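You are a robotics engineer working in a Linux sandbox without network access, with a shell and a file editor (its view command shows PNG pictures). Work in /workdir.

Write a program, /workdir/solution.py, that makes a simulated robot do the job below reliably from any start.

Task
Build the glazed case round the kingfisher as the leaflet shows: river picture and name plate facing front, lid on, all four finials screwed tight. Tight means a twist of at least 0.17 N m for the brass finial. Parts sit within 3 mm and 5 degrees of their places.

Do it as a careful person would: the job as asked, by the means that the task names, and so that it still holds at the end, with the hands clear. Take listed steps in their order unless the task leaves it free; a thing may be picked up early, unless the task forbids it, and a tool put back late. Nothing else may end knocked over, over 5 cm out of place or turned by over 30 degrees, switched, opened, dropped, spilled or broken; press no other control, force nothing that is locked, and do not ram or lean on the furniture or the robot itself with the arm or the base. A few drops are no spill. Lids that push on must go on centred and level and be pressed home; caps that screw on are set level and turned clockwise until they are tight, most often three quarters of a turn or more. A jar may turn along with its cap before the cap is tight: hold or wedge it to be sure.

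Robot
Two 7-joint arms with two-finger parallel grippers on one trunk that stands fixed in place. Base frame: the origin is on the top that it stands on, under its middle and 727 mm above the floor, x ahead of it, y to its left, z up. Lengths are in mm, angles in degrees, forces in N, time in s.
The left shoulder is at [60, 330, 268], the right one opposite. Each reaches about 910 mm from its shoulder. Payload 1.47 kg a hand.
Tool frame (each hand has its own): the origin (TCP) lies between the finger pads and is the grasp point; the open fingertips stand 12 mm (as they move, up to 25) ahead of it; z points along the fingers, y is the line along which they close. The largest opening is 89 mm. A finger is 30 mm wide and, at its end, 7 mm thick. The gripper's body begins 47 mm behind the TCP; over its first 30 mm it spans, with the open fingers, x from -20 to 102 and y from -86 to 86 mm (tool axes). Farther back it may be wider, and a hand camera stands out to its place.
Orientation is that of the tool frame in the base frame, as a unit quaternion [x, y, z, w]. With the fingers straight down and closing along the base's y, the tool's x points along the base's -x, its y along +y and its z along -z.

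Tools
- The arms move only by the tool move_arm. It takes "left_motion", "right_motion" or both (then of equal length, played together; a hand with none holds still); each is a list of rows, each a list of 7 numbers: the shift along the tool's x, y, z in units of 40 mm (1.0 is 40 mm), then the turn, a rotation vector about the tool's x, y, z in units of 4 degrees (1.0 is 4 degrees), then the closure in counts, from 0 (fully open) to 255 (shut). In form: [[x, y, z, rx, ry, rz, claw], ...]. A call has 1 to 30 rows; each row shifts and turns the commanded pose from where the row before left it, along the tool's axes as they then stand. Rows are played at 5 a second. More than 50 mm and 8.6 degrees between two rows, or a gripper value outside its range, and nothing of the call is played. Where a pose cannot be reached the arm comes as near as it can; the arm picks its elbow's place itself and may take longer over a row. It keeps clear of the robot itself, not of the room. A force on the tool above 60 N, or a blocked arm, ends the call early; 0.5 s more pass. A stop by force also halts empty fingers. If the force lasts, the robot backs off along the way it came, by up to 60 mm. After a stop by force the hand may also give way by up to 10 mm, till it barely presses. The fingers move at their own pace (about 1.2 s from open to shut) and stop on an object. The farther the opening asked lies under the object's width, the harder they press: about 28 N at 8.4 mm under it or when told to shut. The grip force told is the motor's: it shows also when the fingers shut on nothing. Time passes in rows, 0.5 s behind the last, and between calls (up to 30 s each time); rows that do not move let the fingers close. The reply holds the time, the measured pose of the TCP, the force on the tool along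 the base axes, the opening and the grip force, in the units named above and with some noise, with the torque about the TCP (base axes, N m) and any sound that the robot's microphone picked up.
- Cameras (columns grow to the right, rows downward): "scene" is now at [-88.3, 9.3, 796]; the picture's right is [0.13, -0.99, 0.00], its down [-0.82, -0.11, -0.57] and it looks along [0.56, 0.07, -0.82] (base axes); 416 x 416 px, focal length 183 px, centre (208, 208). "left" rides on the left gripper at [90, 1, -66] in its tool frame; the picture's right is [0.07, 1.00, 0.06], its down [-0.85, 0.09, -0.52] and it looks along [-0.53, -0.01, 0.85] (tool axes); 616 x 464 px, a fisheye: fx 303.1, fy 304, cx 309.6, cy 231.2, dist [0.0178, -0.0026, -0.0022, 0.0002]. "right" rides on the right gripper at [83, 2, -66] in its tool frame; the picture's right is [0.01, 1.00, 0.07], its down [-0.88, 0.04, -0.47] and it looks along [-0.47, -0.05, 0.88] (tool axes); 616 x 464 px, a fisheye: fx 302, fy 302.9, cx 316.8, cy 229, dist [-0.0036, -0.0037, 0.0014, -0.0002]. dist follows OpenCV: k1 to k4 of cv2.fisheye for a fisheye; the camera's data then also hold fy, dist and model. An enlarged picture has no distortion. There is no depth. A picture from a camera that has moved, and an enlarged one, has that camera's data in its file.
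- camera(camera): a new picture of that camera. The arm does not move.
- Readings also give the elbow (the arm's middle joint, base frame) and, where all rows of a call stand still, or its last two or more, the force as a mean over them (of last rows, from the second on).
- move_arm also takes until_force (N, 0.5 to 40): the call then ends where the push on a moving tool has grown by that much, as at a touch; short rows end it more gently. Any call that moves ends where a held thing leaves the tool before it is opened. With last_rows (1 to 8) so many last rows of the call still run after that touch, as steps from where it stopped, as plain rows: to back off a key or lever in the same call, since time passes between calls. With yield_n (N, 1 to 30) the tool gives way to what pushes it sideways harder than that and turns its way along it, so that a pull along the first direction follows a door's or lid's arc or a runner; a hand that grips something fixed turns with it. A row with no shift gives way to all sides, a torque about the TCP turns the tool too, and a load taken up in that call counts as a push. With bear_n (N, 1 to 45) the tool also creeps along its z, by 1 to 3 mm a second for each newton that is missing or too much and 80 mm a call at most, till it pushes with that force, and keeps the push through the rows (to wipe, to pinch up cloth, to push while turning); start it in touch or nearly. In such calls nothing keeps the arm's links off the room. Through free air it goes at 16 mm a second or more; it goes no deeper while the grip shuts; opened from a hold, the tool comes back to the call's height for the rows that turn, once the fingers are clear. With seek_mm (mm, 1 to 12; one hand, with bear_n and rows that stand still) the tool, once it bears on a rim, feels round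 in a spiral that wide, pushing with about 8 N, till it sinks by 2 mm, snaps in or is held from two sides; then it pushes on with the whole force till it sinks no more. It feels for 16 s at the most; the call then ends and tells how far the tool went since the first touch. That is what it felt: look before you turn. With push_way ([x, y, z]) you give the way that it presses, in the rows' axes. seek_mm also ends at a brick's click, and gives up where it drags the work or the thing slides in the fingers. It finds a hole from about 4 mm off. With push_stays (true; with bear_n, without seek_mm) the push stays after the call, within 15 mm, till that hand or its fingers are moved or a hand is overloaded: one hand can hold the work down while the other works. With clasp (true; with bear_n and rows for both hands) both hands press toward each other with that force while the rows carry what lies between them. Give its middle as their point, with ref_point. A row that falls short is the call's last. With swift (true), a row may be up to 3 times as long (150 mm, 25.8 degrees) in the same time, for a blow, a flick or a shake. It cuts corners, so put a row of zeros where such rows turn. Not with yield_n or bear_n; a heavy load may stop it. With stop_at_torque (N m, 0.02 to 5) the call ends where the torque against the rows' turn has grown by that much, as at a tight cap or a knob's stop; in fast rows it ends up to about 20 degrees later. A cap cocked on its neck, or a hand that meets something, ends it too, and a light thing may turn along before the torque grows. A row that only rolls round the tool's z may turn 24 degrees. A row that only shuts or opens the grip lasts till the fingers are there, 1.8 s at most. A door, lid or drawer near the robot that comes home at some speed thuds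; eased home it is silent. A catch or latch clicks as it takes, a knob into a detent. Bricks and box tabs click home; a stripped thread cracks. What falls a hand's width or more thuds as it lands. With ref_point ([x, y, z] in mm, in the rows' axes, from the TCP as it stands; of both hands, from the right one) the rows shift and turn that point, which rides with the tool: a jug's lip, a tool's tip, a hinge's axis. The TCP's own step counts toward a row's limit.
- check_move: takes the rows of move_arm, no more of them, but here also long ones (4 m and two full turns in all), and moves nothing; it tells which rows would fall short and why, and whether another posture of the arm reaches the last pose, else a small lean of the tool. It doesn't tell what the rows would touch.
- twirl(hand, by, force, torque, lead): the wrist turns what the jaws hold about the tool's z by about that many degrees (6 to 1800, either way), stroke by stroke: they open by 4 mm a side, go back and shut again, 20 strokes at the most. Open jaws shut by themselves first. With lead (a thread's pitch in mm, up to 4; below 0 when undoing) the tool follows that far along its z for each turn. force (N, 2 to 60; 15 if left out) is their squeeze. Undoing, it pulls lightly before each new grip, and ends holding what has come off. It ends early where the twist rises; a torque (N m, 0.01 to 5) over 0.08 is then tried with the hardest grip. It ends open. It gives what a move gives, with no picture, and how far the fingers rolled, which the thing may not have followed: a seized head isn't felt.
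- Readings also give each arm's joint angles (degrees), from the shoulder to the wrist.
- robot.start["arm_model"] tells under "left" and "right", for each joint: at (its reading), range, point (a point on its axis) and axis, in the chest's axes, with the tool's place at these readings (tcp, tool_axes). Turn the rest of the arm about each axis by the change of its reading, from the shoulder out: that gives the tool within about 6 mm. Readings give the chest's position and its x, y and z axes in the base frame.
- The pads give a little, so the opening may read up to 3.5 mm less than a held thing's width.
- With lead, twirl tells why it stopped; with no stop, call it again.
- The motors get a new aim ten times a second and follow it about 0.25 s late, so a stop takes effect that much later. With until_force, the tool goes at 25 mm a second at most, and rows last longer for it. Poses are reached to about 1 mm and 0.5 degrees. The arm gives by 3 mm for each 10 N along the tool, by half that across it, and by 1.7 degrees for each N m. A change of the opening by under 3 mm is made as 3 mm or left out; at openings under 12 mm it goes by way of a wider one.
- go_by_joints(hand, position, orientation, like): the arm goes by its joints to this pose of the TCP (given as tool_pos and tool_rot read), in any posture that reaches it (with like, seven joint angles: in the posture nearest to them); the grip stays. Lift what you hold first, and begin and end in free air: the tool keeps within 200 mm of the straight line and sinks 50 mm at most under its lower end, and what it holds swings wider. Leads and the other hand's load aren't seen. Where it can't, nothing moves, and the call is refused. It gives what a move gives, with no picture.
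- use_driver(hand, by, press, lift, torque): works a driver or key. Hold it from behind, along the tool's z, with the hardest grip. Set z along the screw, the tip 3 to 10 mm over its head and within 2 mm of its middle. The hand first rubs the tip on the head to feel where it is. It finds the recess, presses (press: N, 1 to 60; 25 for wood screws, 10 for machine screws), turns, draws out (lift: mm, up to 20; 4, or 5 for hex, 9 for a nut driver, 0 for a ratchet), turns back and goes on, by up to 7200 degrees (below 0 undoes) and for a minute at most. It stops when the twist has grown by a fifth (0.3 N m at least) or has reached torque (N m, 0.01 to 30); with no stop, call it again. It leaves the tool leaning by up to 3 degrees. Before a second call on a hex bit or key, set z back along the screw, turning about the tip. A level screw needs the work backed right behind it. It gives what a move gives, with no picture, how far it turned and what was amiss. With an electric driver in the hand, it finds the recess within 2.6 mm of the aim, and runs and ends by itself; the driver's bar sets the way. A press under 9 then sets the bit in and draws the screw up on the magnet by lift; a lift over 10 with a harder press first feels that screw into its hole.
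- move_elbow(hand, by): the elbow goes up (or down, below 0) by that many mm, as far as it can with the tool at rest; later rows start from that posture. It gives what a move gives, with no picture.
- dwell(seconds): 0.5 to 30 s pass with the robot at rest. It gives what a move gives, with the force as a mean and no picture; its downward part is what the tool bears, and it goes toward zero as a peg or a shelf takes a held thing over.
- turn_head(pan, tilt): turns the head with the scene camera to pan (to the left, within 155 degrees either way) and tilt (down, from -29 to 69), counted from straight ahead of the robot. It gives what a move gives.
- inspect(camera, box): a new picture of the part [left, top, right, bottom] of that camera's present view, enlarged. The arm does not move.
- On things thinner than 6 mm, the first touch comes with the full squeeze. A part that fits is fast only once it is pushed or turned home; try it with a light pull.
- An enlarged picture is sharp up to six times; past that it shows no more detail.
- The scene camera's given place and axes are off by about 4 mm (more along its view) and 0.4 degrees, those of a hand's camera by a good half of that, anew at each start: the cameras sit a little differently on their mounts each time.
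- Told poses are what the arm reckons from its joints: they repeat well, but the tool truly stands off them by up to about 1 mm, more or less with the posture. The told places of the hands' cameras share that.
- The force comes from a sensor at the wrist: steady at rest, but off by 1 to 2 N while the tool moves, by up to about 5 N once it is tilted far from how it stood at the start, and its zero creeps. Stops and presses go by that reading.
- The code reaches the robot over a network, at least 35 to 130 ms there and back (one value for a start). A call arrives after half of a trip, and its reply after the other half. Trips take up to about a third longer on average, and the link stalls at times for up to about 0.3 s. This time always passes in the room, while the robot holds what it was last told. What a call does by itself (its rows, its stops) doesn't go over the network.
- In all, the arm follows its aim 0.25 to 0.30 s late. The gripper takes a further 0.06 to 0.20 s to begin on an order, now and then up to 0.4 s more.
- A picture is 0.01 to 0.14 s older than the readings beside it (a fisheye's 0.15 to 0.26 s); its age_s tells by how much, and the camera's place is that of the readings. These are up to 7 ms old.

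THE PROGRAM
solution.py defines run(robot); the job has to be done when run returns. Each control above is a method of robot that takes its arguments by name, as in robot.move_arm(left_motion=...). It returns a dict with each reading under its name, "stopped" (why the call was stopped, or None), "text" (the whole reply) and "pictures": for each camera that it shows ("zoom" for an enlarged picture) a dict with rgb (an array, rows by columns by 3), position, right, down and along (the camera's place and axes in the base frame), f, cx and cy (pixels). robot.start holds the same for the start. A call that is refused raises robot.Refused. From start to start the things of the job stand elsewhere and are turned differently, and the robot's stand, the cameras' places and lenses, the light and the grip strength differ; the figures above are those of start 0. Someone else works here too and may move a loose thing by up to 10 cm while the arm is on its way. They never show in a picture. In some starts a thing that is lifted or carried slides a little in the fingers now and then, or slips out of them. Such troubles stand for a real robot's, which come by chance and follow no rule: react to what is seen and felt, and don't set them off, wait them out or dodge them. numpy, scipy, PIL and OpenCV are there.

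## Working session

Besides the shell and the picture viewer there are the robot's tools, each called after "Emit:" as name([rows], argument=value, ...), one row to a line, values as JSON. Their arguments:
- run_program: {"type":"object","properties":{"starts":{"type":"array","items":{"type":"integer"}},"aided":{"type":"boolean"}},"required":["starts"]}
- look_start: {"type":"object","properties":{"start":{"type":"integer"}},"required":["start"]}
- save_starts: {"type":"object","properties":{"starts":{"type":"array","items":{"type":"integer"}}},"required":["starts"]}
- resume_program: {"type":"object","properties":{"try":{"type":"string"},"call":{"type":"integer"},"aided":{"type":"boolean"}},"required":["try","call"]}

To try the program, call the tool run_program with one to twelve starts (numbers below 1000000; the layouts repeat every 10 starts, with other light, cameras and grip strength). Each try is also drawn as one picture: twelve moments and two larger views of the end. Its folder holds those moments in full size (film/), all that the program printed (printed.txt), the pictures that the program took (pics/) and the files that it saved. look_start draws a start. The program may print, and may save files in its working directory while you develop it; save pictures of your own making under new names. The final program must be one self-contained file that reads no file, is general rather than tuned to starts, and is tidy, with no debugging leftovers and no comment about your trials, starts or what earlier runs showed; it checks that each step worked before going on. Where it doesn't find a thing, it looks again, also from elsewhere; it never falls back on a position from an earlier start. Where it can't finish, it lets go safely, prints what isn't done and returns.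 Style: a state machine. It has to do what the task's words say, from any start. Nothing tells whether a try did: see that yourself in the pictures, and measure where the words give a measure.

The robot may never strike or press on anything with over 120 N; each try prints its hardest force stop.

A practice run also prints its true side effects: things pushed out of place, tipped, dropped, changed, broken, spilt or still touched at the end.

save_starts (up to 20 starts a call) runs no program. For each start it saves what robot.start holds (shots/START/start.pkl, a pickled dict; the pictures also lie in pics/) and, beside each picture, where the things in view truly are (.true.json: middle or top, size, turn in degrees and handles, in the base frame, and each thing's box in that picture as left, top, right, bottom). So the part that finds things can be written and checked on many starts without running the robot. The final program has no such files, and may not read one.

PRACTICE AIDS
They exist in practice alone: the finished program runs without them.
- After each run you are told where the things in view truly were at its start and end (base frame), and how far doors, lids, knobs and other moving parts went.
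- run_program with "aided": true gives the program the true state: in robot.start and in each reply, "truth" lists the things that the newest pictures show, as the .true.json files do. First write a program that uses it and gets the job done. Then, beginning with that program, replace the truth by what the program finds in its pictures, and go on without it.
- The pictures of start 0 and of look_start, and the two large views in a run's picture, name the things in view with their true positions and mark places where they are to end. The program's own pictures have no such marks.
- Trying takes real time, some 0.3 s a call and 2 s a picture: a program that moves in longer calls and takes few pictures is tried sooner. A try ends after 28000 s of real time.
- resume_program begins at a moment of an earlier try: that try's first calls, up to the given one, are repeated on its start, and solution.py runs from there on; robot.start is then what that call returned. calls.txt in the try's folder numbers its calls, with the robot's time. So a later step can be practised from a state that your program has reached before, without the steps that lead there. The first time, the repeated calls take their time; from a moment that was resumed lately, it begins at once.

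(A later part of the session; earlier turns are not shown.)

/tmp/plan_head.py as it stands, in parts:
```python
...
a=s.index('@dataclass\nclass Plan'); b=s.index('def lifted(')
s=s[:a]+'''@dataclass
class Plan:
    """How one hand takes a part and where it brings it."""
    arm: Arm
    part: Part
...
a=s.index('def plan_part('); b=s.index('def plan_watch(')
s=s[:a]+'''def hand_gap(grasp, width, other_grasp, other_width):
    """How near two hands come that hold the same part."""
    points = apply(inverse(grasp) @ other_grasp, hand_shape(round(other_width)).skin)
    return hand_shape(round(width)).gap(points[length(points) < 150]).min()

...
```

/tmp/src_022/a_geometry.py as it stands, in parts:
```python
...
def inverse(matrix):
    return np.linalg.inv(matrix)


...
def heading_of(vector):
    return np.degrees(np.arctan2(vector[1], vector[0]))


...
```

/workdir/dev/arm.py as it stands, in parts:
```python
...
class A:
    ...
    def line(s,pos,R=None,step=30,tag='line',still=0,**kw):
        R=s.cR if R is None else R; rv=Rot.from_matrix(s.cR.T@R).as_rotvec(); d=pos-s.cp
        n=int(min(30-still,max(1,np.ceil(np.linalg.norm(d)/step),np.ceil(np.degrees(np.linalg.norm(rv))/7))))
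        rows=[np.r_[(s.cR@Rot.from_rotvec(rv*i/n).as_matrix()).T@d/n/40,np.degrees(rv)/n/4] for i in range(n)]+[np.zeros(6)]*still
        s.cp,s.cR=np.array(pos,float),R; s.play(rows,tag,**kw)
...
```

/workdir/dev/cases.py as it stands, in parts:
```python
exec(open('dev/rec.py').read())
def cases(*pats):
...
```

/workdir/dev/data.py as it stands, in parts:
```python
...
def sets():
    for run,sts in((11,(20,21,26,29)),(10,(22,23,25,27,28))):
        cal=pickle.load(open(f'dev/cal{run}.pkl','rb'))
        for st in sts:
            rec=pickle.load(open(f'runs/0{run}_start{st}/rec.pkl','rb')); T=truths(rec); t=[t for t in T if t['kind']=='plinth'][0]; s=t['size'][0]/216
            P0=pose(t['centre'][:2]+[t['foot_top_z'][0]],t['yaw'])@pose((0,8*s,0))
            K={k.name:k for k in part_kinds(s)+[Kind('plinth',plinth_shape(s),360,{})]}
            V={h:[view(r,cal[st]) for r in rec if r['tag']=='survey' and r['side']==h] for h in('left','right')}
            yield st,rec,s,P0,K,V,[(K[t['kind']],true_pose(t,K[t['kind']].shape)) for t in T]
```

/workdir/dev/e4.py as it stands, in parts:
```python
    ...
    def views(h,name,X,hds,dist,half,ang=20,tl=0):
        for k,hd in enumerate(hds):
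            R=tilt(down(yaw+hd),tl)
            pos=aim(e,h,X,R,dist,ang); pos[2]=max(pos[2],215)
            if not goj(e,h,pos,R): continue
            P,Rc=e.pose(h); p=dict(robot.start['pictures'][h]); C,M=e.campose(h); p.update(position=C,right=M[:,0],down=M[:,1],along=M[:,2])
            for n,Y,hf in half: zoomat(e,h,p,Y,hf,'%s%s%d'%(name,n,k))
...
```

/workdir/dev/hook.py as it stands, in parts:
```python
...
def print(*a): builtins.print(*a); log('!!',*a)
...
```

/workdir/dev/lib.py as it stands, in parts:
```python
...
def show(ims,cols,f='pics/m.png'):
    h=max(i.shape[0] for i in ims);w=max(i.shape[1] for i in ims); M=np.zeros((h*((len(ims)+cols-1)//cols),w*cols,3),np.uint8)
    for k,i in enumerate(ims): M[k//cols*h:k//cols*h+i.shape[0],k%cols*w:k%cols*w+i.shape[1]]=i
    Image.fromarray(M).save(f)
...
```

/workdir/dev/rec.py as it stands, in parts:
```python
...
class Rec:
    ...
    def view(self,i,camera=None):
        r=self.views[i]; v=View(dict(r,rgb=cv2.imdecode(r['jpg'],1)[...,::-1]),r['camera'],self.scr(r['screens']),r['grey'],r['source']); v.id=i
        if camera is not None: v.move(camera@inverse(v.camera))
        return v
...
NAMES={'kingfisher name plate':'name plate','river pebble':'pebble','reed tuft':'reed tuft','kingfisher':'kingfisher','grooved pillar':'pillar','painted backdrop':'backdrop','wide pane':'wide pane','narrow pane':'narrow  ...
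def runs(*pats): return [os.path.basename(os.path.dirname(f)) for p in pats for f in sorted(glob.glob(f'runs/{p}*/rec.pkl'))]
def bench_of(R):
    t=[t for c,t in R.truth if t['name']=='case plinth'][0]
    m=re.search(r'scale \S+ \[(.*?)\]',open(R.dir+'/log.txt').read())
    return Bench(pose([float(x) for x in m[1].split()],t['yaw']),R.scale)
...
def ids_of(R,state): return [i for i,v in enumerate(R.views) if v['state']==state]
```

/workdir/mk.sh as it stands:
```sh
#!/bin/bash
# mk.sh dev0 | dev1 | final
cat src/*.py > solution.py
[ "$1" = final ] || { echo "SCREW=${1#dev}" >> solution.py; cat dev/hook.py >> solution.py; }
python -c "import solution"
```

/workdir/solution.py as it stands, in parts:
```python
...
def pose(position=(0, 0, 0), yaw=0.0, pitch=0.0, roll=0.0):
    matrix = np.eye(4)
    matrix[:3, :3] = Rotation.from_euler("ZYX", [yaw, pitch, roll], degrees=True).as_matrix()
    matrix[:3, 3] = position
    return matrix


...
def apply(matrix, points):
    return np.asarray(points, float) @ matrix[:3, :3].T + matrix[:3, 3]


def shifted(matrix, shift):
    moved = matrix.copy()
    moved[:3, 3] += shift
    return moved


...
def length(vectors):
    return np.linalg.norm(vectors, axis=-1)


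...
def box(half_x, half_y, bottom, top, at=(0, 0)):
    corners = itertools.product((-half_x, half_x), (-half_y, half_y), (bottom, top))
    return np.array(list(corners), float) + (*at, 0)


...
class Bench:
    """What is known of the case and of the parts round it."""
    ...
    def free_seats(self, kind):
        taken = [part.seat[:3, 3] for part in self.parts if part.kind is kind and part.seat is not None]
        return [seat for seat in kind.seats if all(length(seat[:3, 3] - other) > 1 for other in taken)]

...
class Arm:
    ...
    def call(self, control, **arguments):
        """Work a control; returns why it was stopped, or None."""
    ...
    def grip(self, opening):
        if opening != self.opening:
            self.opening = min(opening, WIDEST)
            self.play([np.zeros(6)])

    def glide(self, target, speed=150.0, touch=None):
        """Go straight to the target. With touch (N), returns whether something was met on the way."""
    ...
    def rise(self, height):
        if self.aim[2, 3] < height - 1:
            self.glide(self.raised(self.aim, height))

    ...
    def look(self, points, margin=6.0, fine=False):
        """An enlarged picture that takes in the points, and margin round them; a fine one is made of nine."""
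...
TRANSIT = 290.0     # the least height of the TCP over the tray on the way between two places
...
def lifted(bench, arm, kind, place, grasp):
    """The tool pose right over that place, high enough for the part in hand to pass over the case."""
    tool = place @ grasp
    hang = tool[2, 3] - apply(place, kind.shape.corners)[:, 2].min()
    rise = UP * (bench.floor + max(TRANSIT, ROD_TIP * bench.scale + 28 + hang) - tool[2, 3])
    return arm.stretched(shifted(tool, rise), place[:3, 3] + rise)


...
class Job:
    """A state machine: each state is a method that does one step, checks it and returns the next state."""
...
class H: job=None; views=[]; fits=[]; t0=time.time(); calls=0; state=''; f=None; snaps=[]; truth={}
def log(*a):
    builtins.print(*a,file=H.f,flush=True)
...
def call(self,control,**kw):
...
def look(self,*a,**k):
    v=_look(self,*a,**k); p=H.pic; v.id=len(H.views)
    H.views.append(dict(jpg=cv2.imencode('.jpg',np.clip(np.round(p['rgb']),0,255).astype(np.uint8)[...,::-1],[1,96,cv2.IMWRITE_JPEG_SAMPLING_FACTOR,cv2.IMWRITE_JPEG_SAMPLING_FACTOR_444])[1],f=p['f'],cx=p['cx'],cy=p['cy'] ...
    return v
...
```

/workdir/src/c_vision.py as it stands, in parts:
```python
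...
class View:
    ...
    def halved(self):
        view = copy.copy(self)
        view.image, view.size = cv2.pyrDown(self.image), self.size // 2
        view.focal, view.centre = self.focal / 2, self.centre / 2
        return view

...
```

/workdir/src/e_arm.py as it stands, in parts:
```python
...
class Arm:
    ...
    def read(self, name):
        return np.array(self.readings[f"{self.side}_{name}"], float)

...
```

View /tmp/o.png

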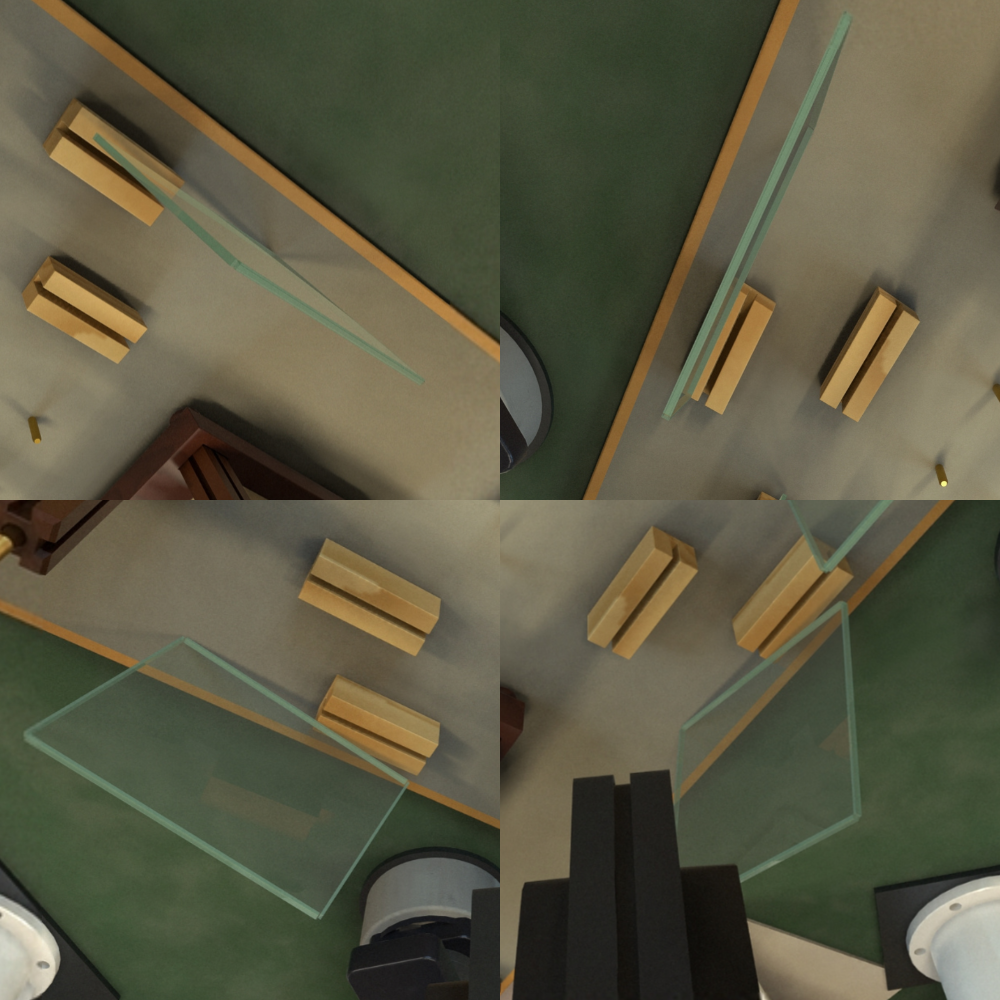

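```bash
cd /workdir && cp -r src /tmp/src_024 && cat > dev/x_data.py <<'E'

# ---- where do dropped parts land (no recovery)
_carry=Job.carry; _choose=Job.choose
class D: done=False; n=collections.Counter(); rng=None
def choose(J):
    b=J.bench
    if D.rng is None:
        D.rng=np.random.default_rng(int(abs(b.case[0,3])*1000)); D.odd=D.rng.random()<.5
        for k in b.kinds[:4]: k.seats=[]
    if not any(b.free_seats(k) for k in b.kinds) and not D.done:
        D.done=True; Bench.discover=lambda *a:None; Bench.review=lambda *a:None; return J.survey
    return _choose(J)
def carry(J):
    p=J.plan; a=p.arm; k=p.part.kind; b=J.bench; D.n[k.name]+=1
    drop={'backdrop':not D.odd,'wide pane':True,'narrow pane':True,'lid':D.odd,'finial':True}.get(k.name)
    if not drop: return _carry(J)
    T=lifted(b,a,k,b.case@p.seat,p.grasp); u=D.rng.uniform(.2,1.2)
    a.rise(a.aim[2,3]+min(u,1)*(T[2,3]-a.aim[2,3]))
    if u>1: a.glide(shifted(a.aim,(T-a.aim)[:3,3]*(u-1)*3))
    a.grip(p.width+4); a.call('dwell',seconds=1.5); a.look(apply(pose((*a.aim[:2,3],0)),box(170,170,0,10))); log('!! DROP %s %.2f #%d'%(k.name,u,H.calls))
    a.rise(b.floor+TRANSIT)
    k.seats.pop([length((s-p.seat)[:2,3])<1 for s in k.seats].index(True)); b.parts.remove(p.part); J.plan=None
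    return J.choose
def recover(J):
    p=J.plan; b=J.bench; k=next(k for k in b.kinds if b.free_seats(k)); k.seats.pop([s is b.free_seats(k)[0] for s in k.seats].index(True))
    if p and p.part.seat is None: p.arm.grip(p.opening); p.arm.rise(300); b.parts.remove(p.part)
    J.plan=None; J.setbacks.clear(); return J.choose
Job.carry=carry; Job.choose=choose; Job.recover=recover
E
./mk.sh dev0; cat dev/x_data.py >> solution.py; python -c "import solution"
```

```text
(no output)
```

Emit:
run_program(starts=[43,58,61,65,40,41,49,57], aided=true)

```text
start 43: the program ran to its end; ended at 655 s after 608 calls; force stops 0; side effects: halcyon side0 is still touched; picture: runs/025_start43/film.png
truly, at the start (base frame, mm): case plinth middle [456.0, 20.0, 88.0], turned 39.0 degrees; grooved pillar middle [342.0, -144.0, 64.0], turned -153.0 degrees; grooved pillar middle [287.0, -189.0, 64.0], turned -102.0 degrees; grooved pillar middle [322.0, -98.0, 64.0], turned -154.0 degrees; grooved pillar middle [275.0, -111.0, 64.0], turned 77.0 degrees; painted backdrop middle [239.0, -33.0, 66.0], turned 39.0 degrees; narrow pane middle [124.0, -126.0, 66.0], turned 39.0 degrees; narrow pane middle [173.0, -186.0, 66.0], turned 39.0 degrees; wide pane middle [164.0, -1.0, 66.0], turned 39.0 degrees; kingfisher middle [630.0, 87.0, 63.0], turned 39.0 degrees; reed tuft middle [701.0, 144.0, 52.0], turned -152.0 degrees; river pebble middle [752.0, 187.0, 18.0], turned 150.0 degrees; kingfisher name plate middle [230.0, -248.0, 18.0], turned -141.0 degrees; case lid middle [572.0, 286.0, 22.0], turned 39.0 degrees; brass finial middle [553.0, 151.0, 12.0], turned 114.0 degrees; brass finial middle [630.0, 176.0, 12.0], turned -147.0 degrees
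truly, at the end (base frame, mm): case plinth middle [456.0, 20.0, 88.0], turned 39.0 degrees; grooved pillar middle [482.0, 116.0, 95.0], turned -141.0 degrees; grooved pillar middle [546.0, 39.0, 95.0], turned -51.0 degrees; grooved pillar middle [357.0, 13.0, 95.0], turned 130.0 degrees; grooved pillar middle [420.0, -64.0, 95.0], turned 129.0 degrees; painted backdrop middle [217.0, -4.0, 67.0], turned 39.0 degrees; narrow pane middle [66.0, -83.0, 10.0], turned 39.0 degrees; narrow pane middle [127.0, -138.0, 25.0], turned 40.0 degrees; wide pane middle [163.0, 0.0, 65.0], turned 39.0 degrees; kingfisher middle [630.0, 87.0, 63.0], turned 39.0 degrees; reed tuft middle [701.0, 144.0, 52.0], turned -152.0 degrees; river pebble middle [753.0, 187.0, 18.0], turned 150.0 degrees; kingfisher name plate middle [230.0, -248.0, 18.0], turned -141.0 degrees; case lid middle [452.0, 26.0, 175.0], turned 39.0 degrees; brass finial middle [581.0, 139.0, 9.0], turned 34.0 degrees; brass finial middle [630.0, 176.0, 12.0], turned -151.0 degrees
pick: the fingers missed the wide pane
lift: the part slipped out of the fingers
The case is built and all four finials are tight.
sim 655 real 1843

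start 58: the program ran to its end; ended at 640 s after 599 calls; force stops 0; side effects: none; picture: runs/025_start58/film.png
truly, at the start (base frame, mm): case plinth middle [466.0, 7.0, 87.0], turned 47.0 degrees; grooved pillar middle [386.0, -151.0, 64.0], turned -133.0 degrees; grooved pillar middle [335.0, -218.0, 64.0], turned -47.0 degrees; grooved pillar middle [342.0, -111.0, 64.0], turned -133.0 degrees; grooved pillar middle [301.0, -179.0, 64.0], turned -87.0 degrees; painted backdrop middle [266.0, -73.0, 66.0], turned 47.0 degrees; narrow pane middle [169.0, -178.0, 66.0], turned 47.0 degrees; narrow pane middle [224.0, -228.0, 66.0], turned 47.0 degrees; wide pane middle [190.0, -53.0, 66.0], turned 47.0 degrees; kingfisher middle [623.0, 95.0, 63.0], turned 42.0 degrees; reed tuft middle [683.0, 159.0, 53.0], turned 3.0 degrees; river pebble middle [726.0, 207.0, 20.0], turned -99.0 degrees; kingfisher name plate middle [287.0, -280.0, 20.0], turned -133.0 degrees; case lid middle [540.0, 277.0, 24.0], turned 47.0 degrees; brass finial middle [569.0, 120.0, 14.0], turned 23.0 degrees; brass finial middle [601.0, 190.0, 14.0], turned -118.0 degrees
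truly, at the end (base frame, mm): case plinth middle [466.0, 7.0, 87.0], turned 47.0 degrees; grooved pillar middle [372.0, -14.0, 94.0], turned -41.0 degrees; grooved pillar middle [549.0, 38.0, 94.0], turned 47.0 degrees; grooved pillar middle [478.0, 102.0, 94.0], turned -133.0 degrees; grooved pillar middle [443.0, -79.0, 94.0], turned -42.0 degrees; painted backdrop middle [425.0, 45.0, 96.0], turned 47.0 degrees; narrow pane middle [244.0, -79.0, 25.0], turned 69.0 degrees; narrow pane middle [214.0, -142.0, 17.0], turned 33.0 degrees; wide pane middle [280.0, 48.0, 73.0], turned 148.0 degrees; kingfisher middle [623.0, 95.0, 63.0], turned 42.0 degrees; reed tuft middle [683.0, 159.0, 53.0], turned 3.0 degrees; river pebble middle [726.0, 207.0, 20.0], turned -99.0 degrees; kingfisher name plate middle [287.0, -280.0, 20.0], turned -133.0 degrees; case lid middle [540.0, 277.0, 24.0], turned 48.0 degrees; brass finial middle [563.0, 166.0, 11.0], turned -2.0 degrees; brass finial middle [595.0, 222.0, 11.0], turned 160.0 degrees
approach: the finial is not where it was
The case is built and all four finials are tight.
sim 640 real 1129

start 61: the program ran to its end; ended at 632 s after 616 calls; force stops 0; side effects: none; picture: runs/025_start61/film.png
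truly, at the start (base frame, mm): case plinth middle [451.0, -5.0, 92.0], turned 37.0 degrees; grooved pillar middle [331.0, -140.0, 67.0], turned 130.0 degrees; grooved pillar middle [302.0, -178.0, 67.0], turned -144.0 degrees; grooved pillar middle [291.0, -109.0, 67.0], turned 124.0 degrees; grooved pillar middle [248.0, -163.0, 67.0], turned -15.0 degrees; painted backdrop middle [159.0, -14.0, 69.0], turned 37.0 degrees; narrow pane middle [114.0, -137.0, 69.0], turned 37.0 degrees; narrow pane middle [160.0, -198.0, 69.0], turned 37.0 degrees; wide pane middle [232.0, -48.0, 69.0], turned 37.0 degrees; kingfisher middle [629.0, 54.0, 66.0], turned 37.0 degrees; reed tuft middle [701.0, 109.0, 56.0], turned -52.0 degrees; river pebble middle [755.0, 149.0, 22.0], turned -162.0 degrees; kingfisher name plate middle [214.0, -263.0, 21.0], turned -145.0 degrees; case lid middle [579.0, 256.0, 26.0], turned 37.0 degrees; brass finial middle [584.0, 98.0, 16.0], turned -129.0 degrees; brass finial middle [611.0, 125.0, 16.0], turned -34.0 degrees
truly, at the end (base frame, mm): case plinth middle [451.0, -5.0, 92.0], turned 37.0 degrees; grooved pillar middle [352.0, -7.0, 99.0], turned -143.0 degrees; grooved pillar middle [411.0, -86.0, 99.0], turned -143.0 degrees; grooved pillar middle [482.0, 91.0, 99.0], turned 37.0 degrees; grooved pillar middle [542.0, 11.0, 99.0], turned 37.0 degrees; painted backdrop middle [130.0, 82.0, 0.0], turned 25.0 degrees; narrow pane middle [-37.0, -178.0, -5.0], turned 126.0 degrees; narrow pane middle [118.0, -142.0, 27.0], turned 38.0 degrees; wide pane middle [177.0, 43.0, 20.0], turned 19.0 degrees; kingfisher middle [629.0, 54.0, 66.0], turned 37.0 degrees; reed tuft middle [701.0, 109.0, 56.0], turned -52.0 degrees; river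 pebble middle [755.0, 149.0, 22.0], turned -162.0 degrees; kingfisher name plate middle [214.0, -263.0, 21.0], turned -145.0 degrees; case lid middle [447.0, 1.0, 179.0], turned 37.0 degrees; brass finial middle [584.0, 98.0, 16.0], turned -129.0 degrees; brass finial middle [553.0, 182.0, 18.0], turned -29.0 degrees
pick: the hand met something on its way to the finial
The case is built and all four finials are tight.
sim 632 real 1091

start 65: the program ran to its end; ended at 678 s after 613 calls; force stops 0; side effects: halcyon front is still touched; picture: runs/025_start65/film.png
truly, at the start (base frame, mm): case plinth middle [436.0, 48.0, 91.0], turned 46.0 degrees; grooved pillar middle [362.0, -121.0, 67.0], turned -127.0 degrees; grooved pillar middle [306.0, -137.0, 67.0], turned -112.0 degrees; grooved pillar middle [316.0, -80.0, 67.0], turned 62.0 degrees; grooved pillar middle [266.0, -110.0, 67.0], turned -71.0 degrees; painted backdrop middle [233.0, -27.0, 69.0], turned 46.0 degrees; narrow pane middle [132.0, -130.0, 69.0], turned 46.0 degrees; narrow pane middle [186.0, -182.0, 69.0], turned 46.0 degrees; wide pane middle [157.0, -5.0, 69.0], turned 46.0 degrees; kingfisher middle [597.0, 131.0, 66.0], turned 46.0 degrees; reed tuft middle [658.0, 195.0, 56.0], turned -90.0 degrees; river pebble middle [704.0, 242.0, 23.0], turned 55.0 degrees; kingfisher name plate middle [248.0, -235.0, 23.0], turned -134.0 degrees; case lid middle [519.0, 317.0, 27.0], turned 46.0 degrees; brass finial middle [544.0, 177.0, 17.0], turned -32.0 degrees; brass finial middle [563.0, 208.0, 17.0], turned 5.0 degrees
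truly, at the end (base frame, mm): case plinth middle [436.0, 48.0, 91.0], turned 46.0 degrees; grooved pillar middle [452.0, 144.0, 98.0], turned -133.0 degrees; grooved pillar middle [411.0, -37.0, 98.0], turned -44.0 degrees; grooved pillar middle [520.0, 77.0, 98.0], turned 46.0 degrees; grooved pillar middle [342.0, 30.0, 98.0], turned -45.0 degrees; painted backdrop middle [397.0, 86.0, 100.0], turned 46.0 degrees; narrow pane middle [131.0, -129.0, 69.0], turned 46.0 degrees; narrow pane middle [159.0, -157.0, 69.0], turned 46.0 degrees; wide pane middle [122.0, 46.0, 29.0], turned 56.0 degrees; kingfisher middle [597.0, 131.0, 66.0], turned 46.0 degrees; reed tuft middle [658.0, 195.0, 56.0], turned -90.0 degrees; river pebble middle [704.0, 242.0, 23.0], turned 55.0 degrees; kingfisher name plate middle [248.0, -235.0, 23.0], turned -134.0 degrees; case lid middle [518.0, 318.0, 27.0], turned 46.0 degrees; brass finial middle [616.0, 220.0, 17.0], turned -33.0 degrees; brass finial middle [625.0, 177.0, 17.0], turned 6.0 degrees
pick: the hand met something on its way to the narrow pane
approach: the finial is not where it was
The case is built and all four finials are tight.
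sim 678 real 1579

start 40: the program ran to its end; ended at 676 s after 624 calls; force stops 0; side effects: none; picture: runs/025_start40/film.png
truly, at the start (base frame, mm): case plinth middle [525.0, 31.0, 88.0], turned 58.0 degrees; grooved pillar middle [460.0, -137.0, 64.0], turned -18.0 degrees; grooved pillar middle [451.0, -173.0, 64.0], turned 106.0 degrees; grooved pillar middle [407.0, -124.0, 64.0], turned 135.0 degrees; grooved pillar middle [390.0, -159.0, 64.0], turned -119.0 degrees; painted backdrop middle [261.0, -78.0, 66.0], turned 58.0 degrees; narrow pane middle [263.0, -206.0, 66.0], turned 58.0 degrees; narrow pane middle [326.0, -246.0, 66.0], turned 58.0 degrees; wide pane middle [340.0, -84.0, 66.0], turned 58.0 degrees; kingfisher middle [666.0, 146.0, 63.0], turned 58.0 degrees; reed tuft middle [713.0, 221.0, 53.0], turned 19.0 degrees; river pebble middle [748.0, 276.0, 20.0], turned -65.0 degrees; kingfisher name plate middle [398.0, -286.0, 19.0], turned -122.0 degrees; case lid middle [551.0, 313.0, 24.0], turned 58.0 degrees; brass finial middle [596.0, 193.0, 14.0], turned 88.0 degrees; brass finial middle [631.0, 232.0, 14.0], turned -64.0 degrees
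truly, at the end (base frame, mm): case plinth middle [525.0, 31.0, 88.0], turned 58.0 degrees; grooved pillar middle [517.0, -58.0, 95.0], turned -33.0 degrees; grooved pillar middle [435.0, -6.0, 95.0], turned 148.0 degrees; grooved pillar middle [602.0, 76.0, 95.0], turned 147.0 degrees; grooved pillar middle [520.0, 127.0, 95.0], turned -33.0 degrees; painted backdrop middle [277.0, 9.0, 15.0], turned 58.0 degrees; narrow pane middle [197.0, -177.0, 3.0], turned 57.0 degrees; narrow pane middle [199.0, -280.0, 0.0], turned 55.0 degrees; wide pane middle [294.0, -38.0, 25.0], turned 55.0 degrees; kingfisher middle [666.0, 146.0, 63.0], turned 58.0 degrees; reed tuft middle [713.0, 221.0, 53.0], turned 19.0 degrees; river pebble middle [748.0, 276.0, 20.0], turned -65.0 degrees; kingfisher name plate middle [398.0, -286.0, 19.0], turned -122.0 degrees; case lid middle [518.0, 35.0, 173.0], turned 57.0 degrees; brass finial middle [597.0, 195.0, 14.0], turned 92.0 degrees; brass finial middle [576.0, 183.0, 11.0], turned 30.0 degrees
The case is built and all four finials are tight.
sim 676 real 1157

start 41: the program ran to its end; ended at 586 s after 574 calls; force stops 0; side effects: none; picture: runs/025_start41/film.png
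truly, at the start (base frame, mm): case plinth middle [451.0, -5.0, 92.0], turned 37.0 degrees; grooved pillar middle [331.0, -140.0, 67.0], turned 130.0 degrees; grooved pillar middle [302.0, -178.0, 67.0], turned -144.0 degrees; grooved pillar middle [291.0, -109.0, 67.0], turned 124.0 degrees; grooved pillar middle [248.0, -163.0, 67.0], turned -15.0 degrees; painted backdrop middle [159.0, -13.0, 69.0], turned 37.0 degrees; narrow pane middle [114.0, -137.0, 69.0], turned 37.0 degrees; narrow pane middle [160.0, -198.0, 69.0], turned 37.0 degrees; wide pane middle [232.0, -48.0, 69.0], turned 37.0 degrees; kingfisher middle [629.0, 54.0, 66.0], turned 37.0 degrees; reed tuft middle [701.0, 109.0, 56.0], turned -52.0 degrees; river pebble middle [755.0, 149.0, 22.0], turned -162.0 degrees; kingfisher name plate middle [214.0, -263.0, 21.0], turned -145.0 degrees; case lid middle [579.0, 256.0, 26.0], turned 37.0 degrees; brass finial middle [584.0, 98.0, 16.0], turned -129.0 degrees; brass finial middle [611.0, 125.0, 16.0], turned -34.0 degrees
truly, at the end (base frame, mm): case plinth middle [451.0, -5.0, 92.0], turned 37.0 degrees; grooved pillar middle [351.0, -8.0, 99.0], turned -142.0 degrees; grooved pillar middle [412.0, -87.0, 99.0], turned -143.0 degrees; grooved pillar middle [481.0, 89.0, 99.0], turned 37.0 degrees; grooved pillar middle [541.0, 11.0, 99.0], turned 37.0 degrees; painted backdrop middle [416.0, 40.0, 101.0], turned 37.0 degrees; narrow pane middle [61.0, -88.0, 13.0], turned 39.0 degrees; narrow pane middle [120.0, -229.0, 49.0], turned -170.0 degrees; wide pane middle [245.0, -111.0, 28.0], turned 29.0 degrees; kingfisher middle [629.0, 54.0, 66.0], turned 37.0 degrees; reed tuft middle [701.0, 109.0, 56.0], turned -52.0 degrees;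 river pebble middle [755.0, 149.0, 22.0], turned -162.0 degrees; kingfisher name plate middle [214.0, -263.0, 21.0], turned -145.0 degrees; case lid middle [567.0, 155.0, 43.0], turned 35.0 degrees; brass finial middle [584.0, 98.0, 16.0], turned -129.0 degrees; brass finial middle [613.0, 126.0, 17.0], turned -34.0 degrees
approach: the finial is not where it was
approach: the finial is not where it was
approach: the finial is not where it was
The case is built and all four finials are tight.
sim 586 real 1132

start 49: the program ran to its end; ended at 653 s after 603 calls; force stops 0; side effects: none; picture: runs/025_start49/film.png
truly, at the start (base frame, mm): case plinth middle [538.0, 124.0, 87.0], turned 76.0 degrees; grooved pillar middle [540.0, -74.0, 63.0], turned -115.0 degrees; grooved pillar middle [527.0, -143.0, 63.0], turned -13.0 degrees; grooved pillar middle [498.0, -53.0, 63.0], turned -87.0 degrees; grooved pillar middle [471.0, -99.0, 63.0], turned -39.0 degrees; painted backdrop middle [324.0, -63.0, 65.0], turned 76.0 degrees; narrow pane middle [366.0, -184.0, 65.0], turned 76.0 degrees; narrow pane middle [438.0, -201.0, 65.0], turned 76.0 degrees; wide pane middle [400.0, -44.0, 65.0], turned 76.0 degrees; kingfisher middle [635.0, 277.0, 62.0], turned 76.0 degrees; reed tuft middle [656.0, 363.0, 51.0], turned 155.0 degrees; river pebble middle [671.0, 426.0, 19.0], turned -143.0 degrees; kingfisher name plate middle [519.0, -216.0, 18.0], turned -104.0 degrees; case lid middle [473.0, 398.0, 22.0], turned 76.0 degrees; brass finial middle [578.0, 266.0, 13.0], turned -52.0 degrees; brass finial middle [573.0, 337.0, 13.0], turned 76.0 degrees
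truly, at the end (base frame, mm): case plinth middle [538.0, 124.0, 87.0], turned 76.0 degrees; grooved pillar middle [503.0, 213.0, 93.0], turned -104.0 degrees; grooved pillar middle [465.0, 61.0, 93.0], turned 76.0 degrees; grooved pillar middle [559.0, 38.0, 93.0], turned -14.0 degrees; grooved pillar middle [597.0, 191.0, 93.0], turned 76.0 degrees; painted backdrop middle [300.0, -16.0, 15.0], turned 78.0 degrees; narrow pane middle [299.0, -152.0, 1.0], turned 77.0 degrees; narrow pane middle [367.0, -193.0, 24.0], turned 72.0 degrees; wide pane middle [431.0, 106.0, 72.0], turned 168.0 degrees; kingfisher middle [635.0, 277.0, 62.0], turned 76.0 degrees; reed tuft middle [656.0, 363.0, 51.0], turned 155.0 degrees; river pebble middle [671.0, 426.0, 19.0], turned -143.0 degrees; kingfisher name plate middle [519.0, -216.0, 18.0], turned -104.0 degrees; case lid middle [531.0, 126.0, 171.0], turned 76.0 degrees; brass finial middle [575.0, 264.0, 13.0], turned -7.0 degrees; brass finial middle [573.0, 338.0, 13.0], turned 68.0 degrees
approach: the finial is not where it was
The case is built and all four finials are tight.
sim 653 real 1079

start 57: the program ran to its end; ended at 699 s after 625 calls; force stops 0; side effects: none; picture: runs/025_start57/film.png
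truly, at the start (base frame, mm): case plinth middle [445.0, 30.0, 90.0], turned 44.0 degrees; grooved pillar middle [356.0, -125.0, 67.0], turned -136.0 degrees; grooved pillar middle [331.0, -162.0, 67.0], turned 99.0 degrees; grooved pillar middle [310.0, -99.0, 67.0], turned -125.0 degrees; grooved pillar middle [271.0, -124.0, 67.0], turned 16.0 degrees; painted backdrop middle [240.0, -39.0, 68.0], turned 44.0 degrees; narrow pane middle [138.0, -140.0, 68.0], turned 44.0 degrees; narrow pane middle [190.0, -193.0, 68.0], turned 44.0 degrees; wide pane middle [165.0, -16.0, 68.0], turned 44.0 degrees; kingfisher middle [608.0, 109.0, 65.0], turned 44.0 degrees; reed tuft middle [671.0, 170.0, 55.0], turned 32.0 degrees; river pebble middle [718.0, 216.0, 23.0], turned 31.0 degrees; kingfisher name plate middle [250.0, -248.0, 22.0], turned -136.0 degrees; case lid middle [535.0, 296.0, 26.0], turned 44.0 degrees; brass finial middle [559.0, 163.0, 17.0], turned 159.0 degrees; brass finial middle [602.0, 188.0, 17.0], turned -10.0 degrees
truly, at the end (base frame, mm): case plinth middle [445.0, 30.0, 90.0], turned 44.0 degrees; grooved pillar middle [418.0, -54.0, 97.0], turned -136.0 degrees; grooved pillar middle [350.0, 14.0, 97.0], turned 133.0 degrees; grooved pillar middle [530.0, 56.0, 97.0], turned -46.0 degrees; grooved pillar middle [463.0, 125.0, 97.0], turned 43.0 degrees; painted backdrop middle [406.0, 70.0, 99.0], turned 45.0 degrees; narrow pane middle [75.0, -94.0, 5.0], turned 54.0 degrees; narrow pane middle [136.0, -138.0, 28.0], turned 42.0 degrees; wide pane middle [154.0, 72.0, 3.0], turned 30.0 degrees; kingfisher middle [608.0, 109.0, 65.0], turned 44.0 degrees; reed tuft middle [671.0, 170.0, 55.0], turned 32.0 degrees; river pebble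 middle [718.0, 216.0, 23.0], turned 31.0 degrees; kingfisher name plate middle [250.0, -248.0, 22.0], turned -136.0 degrees; case lid middle [536.0, 296.0, 26.0], turned 45.0 degrees; brass finial middle [585.0, 106.0, 19.0], turned -107.0 degrees; brass finial middle [557.0, 168.0, 13.0], turned -151.0 degrees
approach: the finial is not where it was
The case is built and all four finials are tight.
sim 699 real 1117
```

```bash
cd /workdir && cat > /tmp/a.py <<'E'
exec(open('dev/rec.py').read())
ims=[];ims2=[]
for n in runs('025'):
    R=Rec(n); C=R.snaps[0]['case']; out=[]
    for m in re.finditer(r'DROP (.*) (\S+) #(\d+)',open(R.dir+'/log.txt').read()):
        c=int(m[3]); T=[t for k,t in R.truth if c-3<=k<=c and NAMES.get(t['name'])==m[1]]
        if T: t=T[-1]; out.append('%s u%s %s t%d y%d z%s'%(m[1][:4],m[2][:3],np.round(apply(inverse(C),t['centre'])).astype(int).tolist(),t['tilt'],(t['yaw']-heading_of(C[:,0])+90)%180-90,[int(z-C[2,3]) for z in t['foot_top_z']]))
    print(n[4:],'; '.join(out).replace(', ',','))
    ids=ids_of(R,'survey')[-12:]
    for L,i in((ims,ids[5]),(ims2,ids[1])):
        im=cv2.imdecode(R.views[i]['jpg'],1); N=len(im); L.append(cv2.resize(im[N//8:-N//8,N//8:-N//8],(480,480),interpolation=cv2.INTER_AREA)[...,::-1])
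show(ims,4,'/tmp/o.png');show(ims2,4,'/tmp/o2.png')
E
python /tmp/a.py
```

```text
start40 back u1.1 [-157,184,13] t100 y2 z[-8,36]; wide u0.6 [-182,150,24] t93 y-2 z[6,41]; narr u0.3 [-352,157,1] t90 y0 z[0,2]; narr u0.9 [-438,100,-2] t90 y-2 z[-8,6]; fini u0.5 [175,20,12] t0 y33 z[0,25]; fini u1.1 [155,30,9] t122 y-27 z[-8,26]
start41 wide u0.4 [-201,31,25] t89 y0 z[22,27]; narr u0.8 [-350,13,66] t4 y0 z[3,127]; narr u1.0 [-408,16,52] t105 y-36 z[-5,107]; lid u1.1 [189,51,40] t13 y-1 z[0,79]
start43 back u0.7 [-199,124,67] t40 y0 z[19,115]; narr u0.6 [-350,14,65] t4 y0 z[4,127]; narr u0.3 [-353,84,25] t88 y0 z[22,28]; fini u0.2 [172,5,9] t121 y-5 z[-12,30]
start49 back u1.0 [-192,190,14] t111 y1 z[-9,37]; wide u0.9 [-42,92,71] t90 y89 z[0,143]; narr u0.6 [-326,152,10] t103 y0 z[-4,25]; narr u0.2 [-348,83,23] t90 y-4 z[21,24]; fini u0.3 [217,10,118] t0 y0 z[105,131]; fini u0.9 [145,-10,12] t0 y-83 z[0,25]
start57 wide u0.5 [-179,227,-1] t94 y-14 z[-8,5]; narr u0.3 [-351,150,12] t102 y11 z[-4,27]; narr u0.2 [-339,89,24] t90 y-2 z[21,24]; lid u0.8 [251,120,22] t0 y0 z[6,36]; fini u1.1 [153,-50,15] t49 y28 z[-5,34]; fini u0.3 [176,14,9] t121 y-15 z[-11,29]
start58 wide u0.3 [-96,157,71] t90 y-80 z[0,142]; narr u0.9 [-274,73,33] t90 y-18 z[0,66]; narr u1.1 [-214,98,23] t90 y21 z[22,24]; lid u0.7 [247,121,219] t0 y0 z[205,234]; fini u0.6 [245,43,9] t122 y-67 z[-10,28]; fini u1.1 [182,29,9] t126 y-49 z[-10,29]
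start61 back u0.5 [-210,225,9] t106 y1 z[-9,26]; wide u0.4 [-190,195,17] t106 y-17 z[-3,35]; narr u0.5 [-494,146,-8] t90 y89 z[-9,-6]; narr u0.5 [-348,82,24] t90 y1 z[22,25]; fini u0.8 [194,81,15] t23 y-65 z[-4,32]
start65 wide u0.9 [-227,219,26] t94 y10 z[-6,59]; narr u0.4 [-340,49,64] t43 y0 z[19,108]; lid u0.2 [251,122,22] t0 y0 z[7,37]; fini u0.8 [249,-17,12] t0 y-78 z[0,26]
```

View /tmp/o.png

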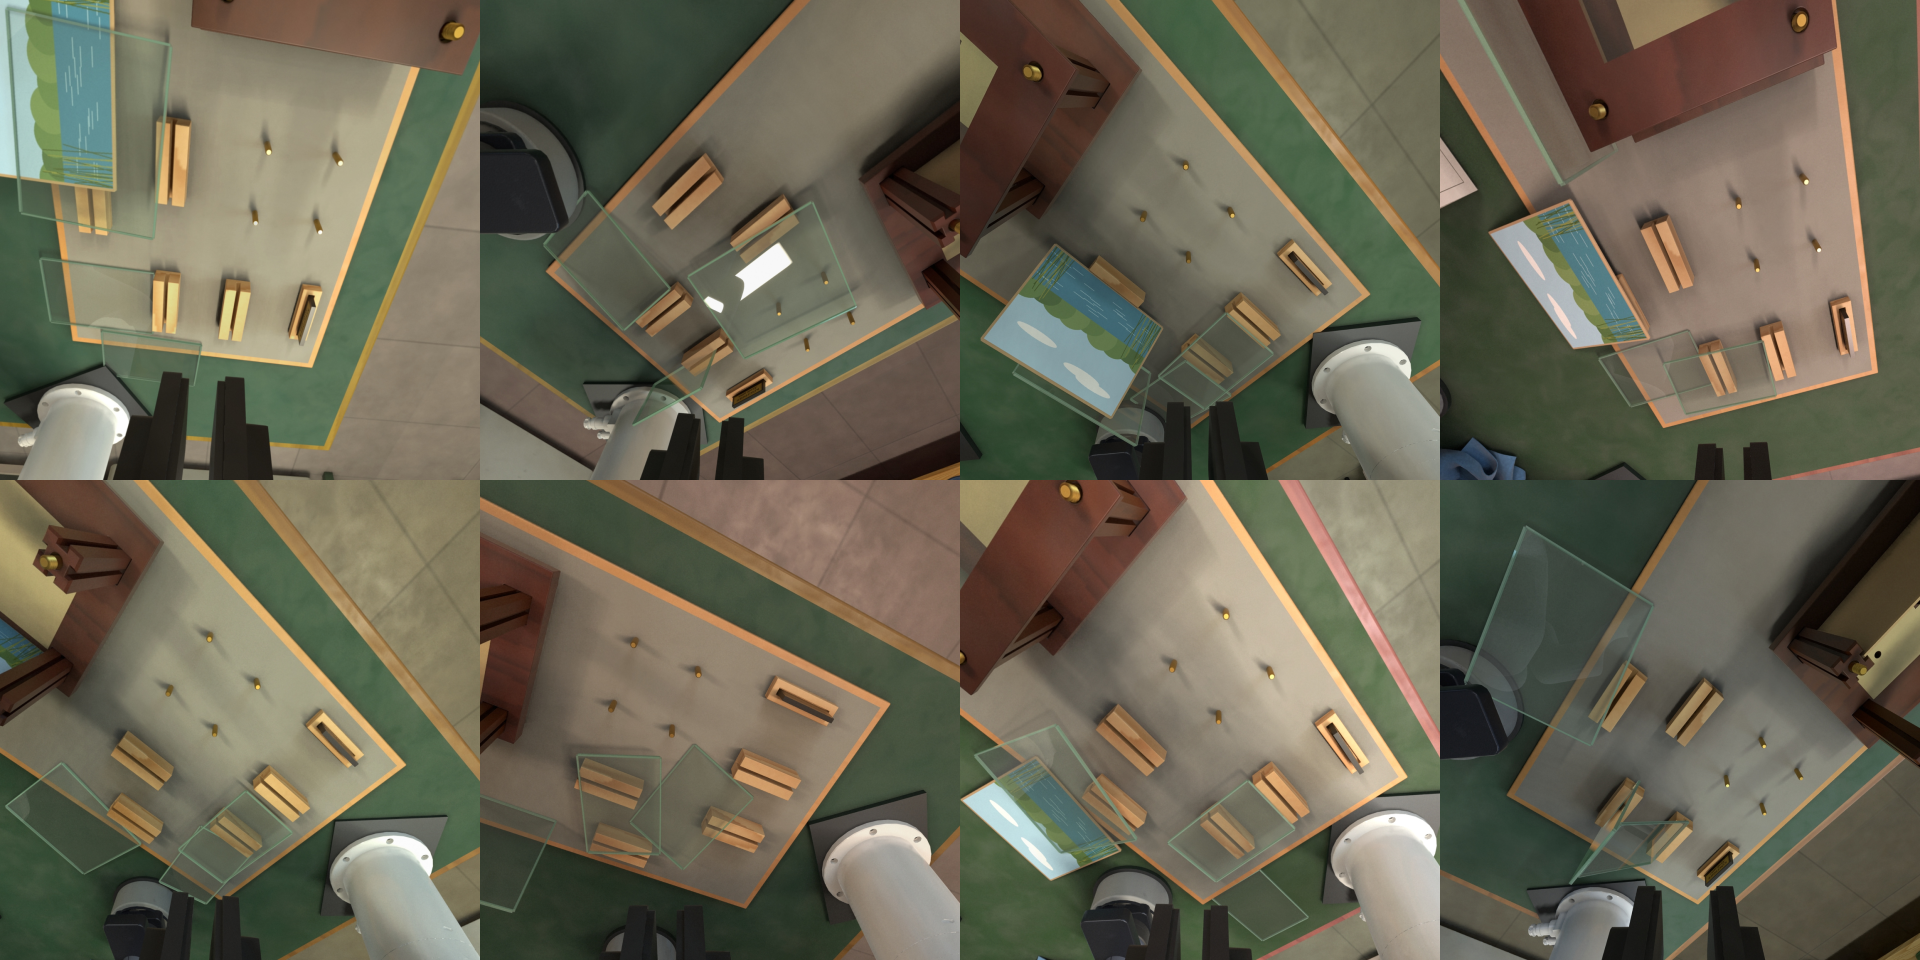

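View /tmp/o2.png

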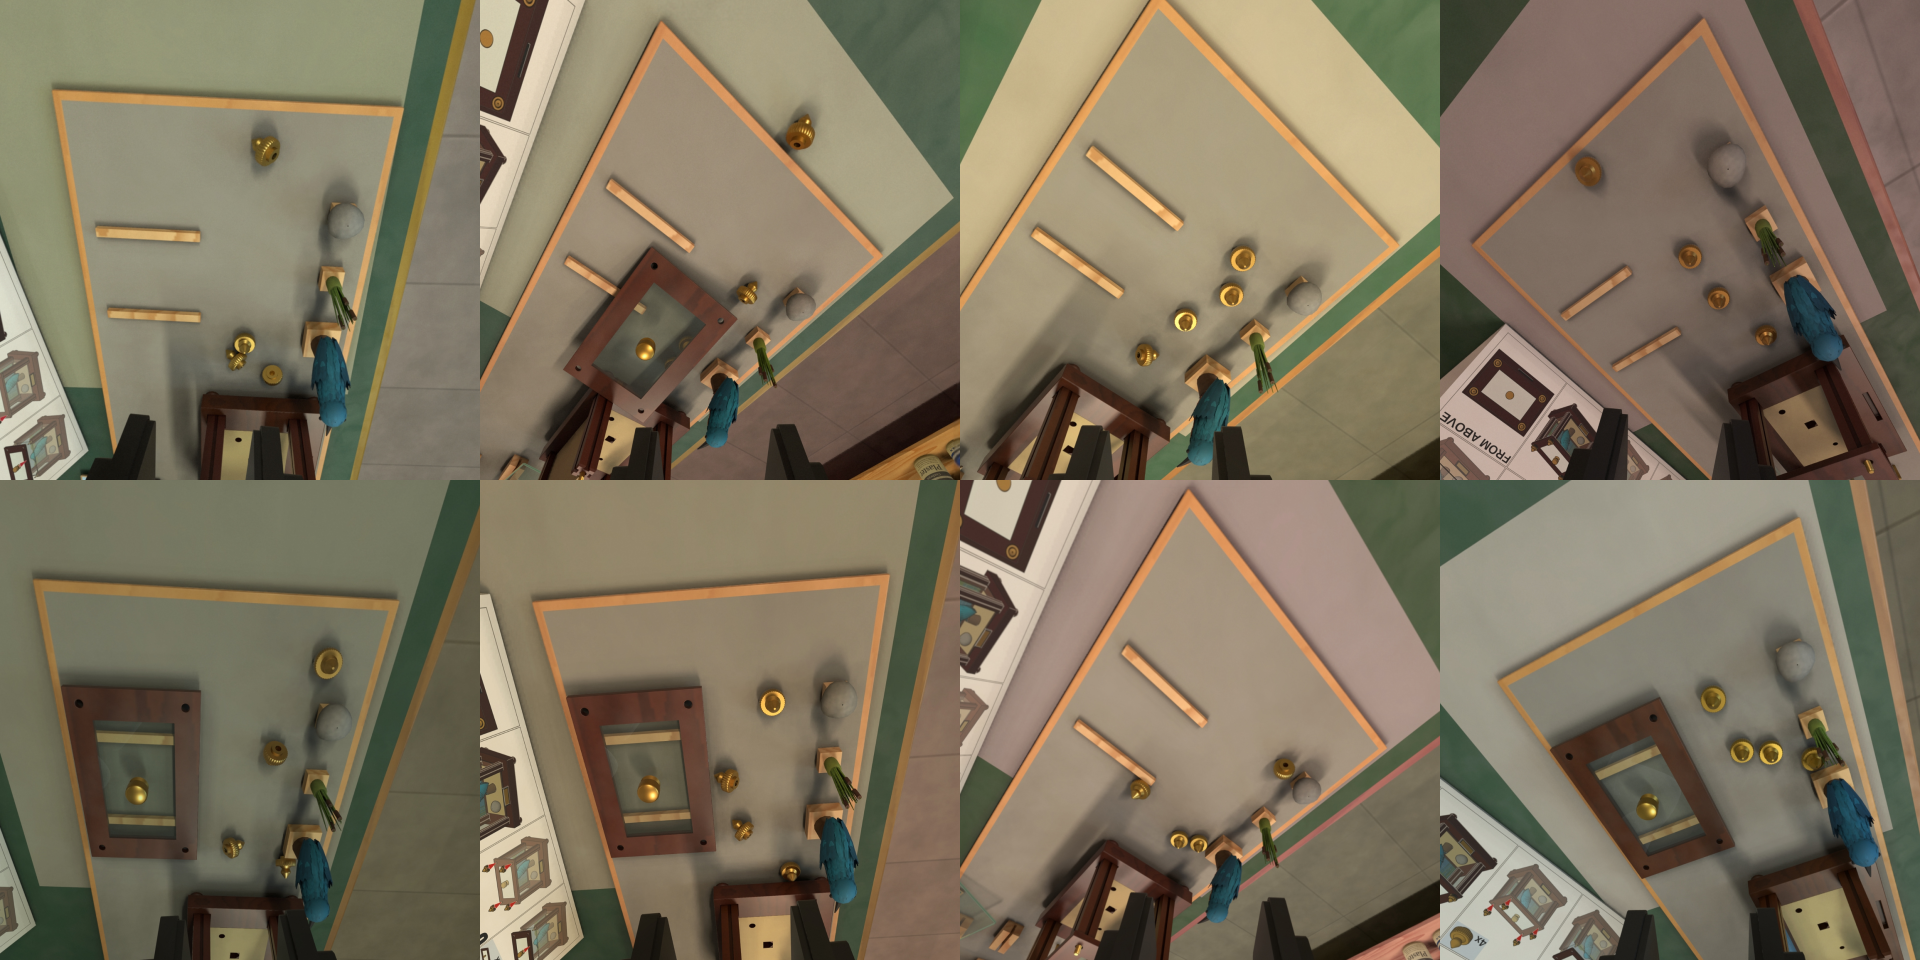

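```bash
cd /workdir && diff -r src /tmp/src_024 && echo same; grep -n -A14 "plan right wide" runs/025_start43/log.txt | cut -c1-200 | head -40
```

```text
same
191:  plan right wide pane lean 0 room 20.0 20.0 [  0.  -49.7  35.8] 
192-APPROACH wide pane #314 t 348 real 587
193-    #315 r move P [-199.8   93.7  289.7] F [ 0.4 -0.3 -0.5] w 14.4  
194-  fit58 wide pane v[69] q 0.93 [-3.3  3.7  0. ] [0.3 0.  0.2]
195-    #319 r move P [-242.9  168.   167.8] F [ 0.3 -0.5 -0.4] w 14.4  
196-  fit59 wide pane v[70] q 0.97 [-0.8 -0.1  0. ] [-0.1  0.  -0.2]
197-    #322 r move P [-242.9  167.8  168.2] F [ 0.2 -0.3 -0.3] w 14.4  
198-PICK wide pane #322 t 356 real 596
199-    #323 r move P [-243.2  168.   124.7] F [ 1.4 -1.7  3.3] w 14.7 6 
200-    #324 r move P [-243.   166.6  126. ] F [ 2.  -3.1  6.9] w 12.5  
201-    #325 r move P [-243.3  165.8  127.4] F [ 0.1 -0.3  0.1] w 14.7  
202-!! pick: the fingers missed the wide pane
203-    #326 r move P [-243.7  167.8  300.1] F [ 0.3 -0.1 -0.1] w 14.7  
204-CHOOSE  #326 t 368 real 633
205-  plan right narrow pane lean 12 room 20.0 18.3 [81.3 -0.  35.8] 
```

```bash
cd /workdir && cat > /tmp/a.py <<'E'
exec(open('dev/rec.py').read())
print(cv2.__version__)
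def segments(view):
    v=view.halved(); im=v.image
    chans=[im.mean(2), 0.5+3*(im[...,1]-im[...,0]), 0.5+2*(im[...,1]-im[...,2])]
    L=cv2.createLineSegmentDetector(quant=1.0)
    S=[L.detect(np.uint8(255*np.clip(c,0,1)))[0].reshape(-1,2,2)*2 for c in chans]
    return S
ims=[]
for n in ['025_start40','025_start57','025_start58','025_start65']:
    R=Rec(n); i=ids_of(R,'survey')[-12:][5]; v=R.view(i); t0=time.time(); S=segments(v); im=np.uint8(np.clip(v.image*255,0,255))
    for s,c in zip(S,[(255,255,255),(255,0,0),(0,0,255)]):
        s=s[length(s[:,0]-s[:,1])>0.05*v.focal]
        for a,b in s.astype(int): cv2.line(im,tuple(map(int,a)),tuple(map(int,b)),c,2)
        print(len(s),end=' ')
    print(v.size,v.focal,time.time()-t0); ims.append(cv2.resize(im,(700,700),interpolation=cv2.INTER_AREA))
show(ims,2,'/tmp/o.png')
E
python /tmp/a.py
```

```text
4.12.0
238 173 160 [1540 1540] 1008.5 0.10872697830200195
240 180 157 [1540 1540] 891.5 0.08957386016845703
189 139 124 [1540 1540] 1000.5 0.08601856231689453
258 178 164 [1540 1540] 866.0 0.09294009208679199
```

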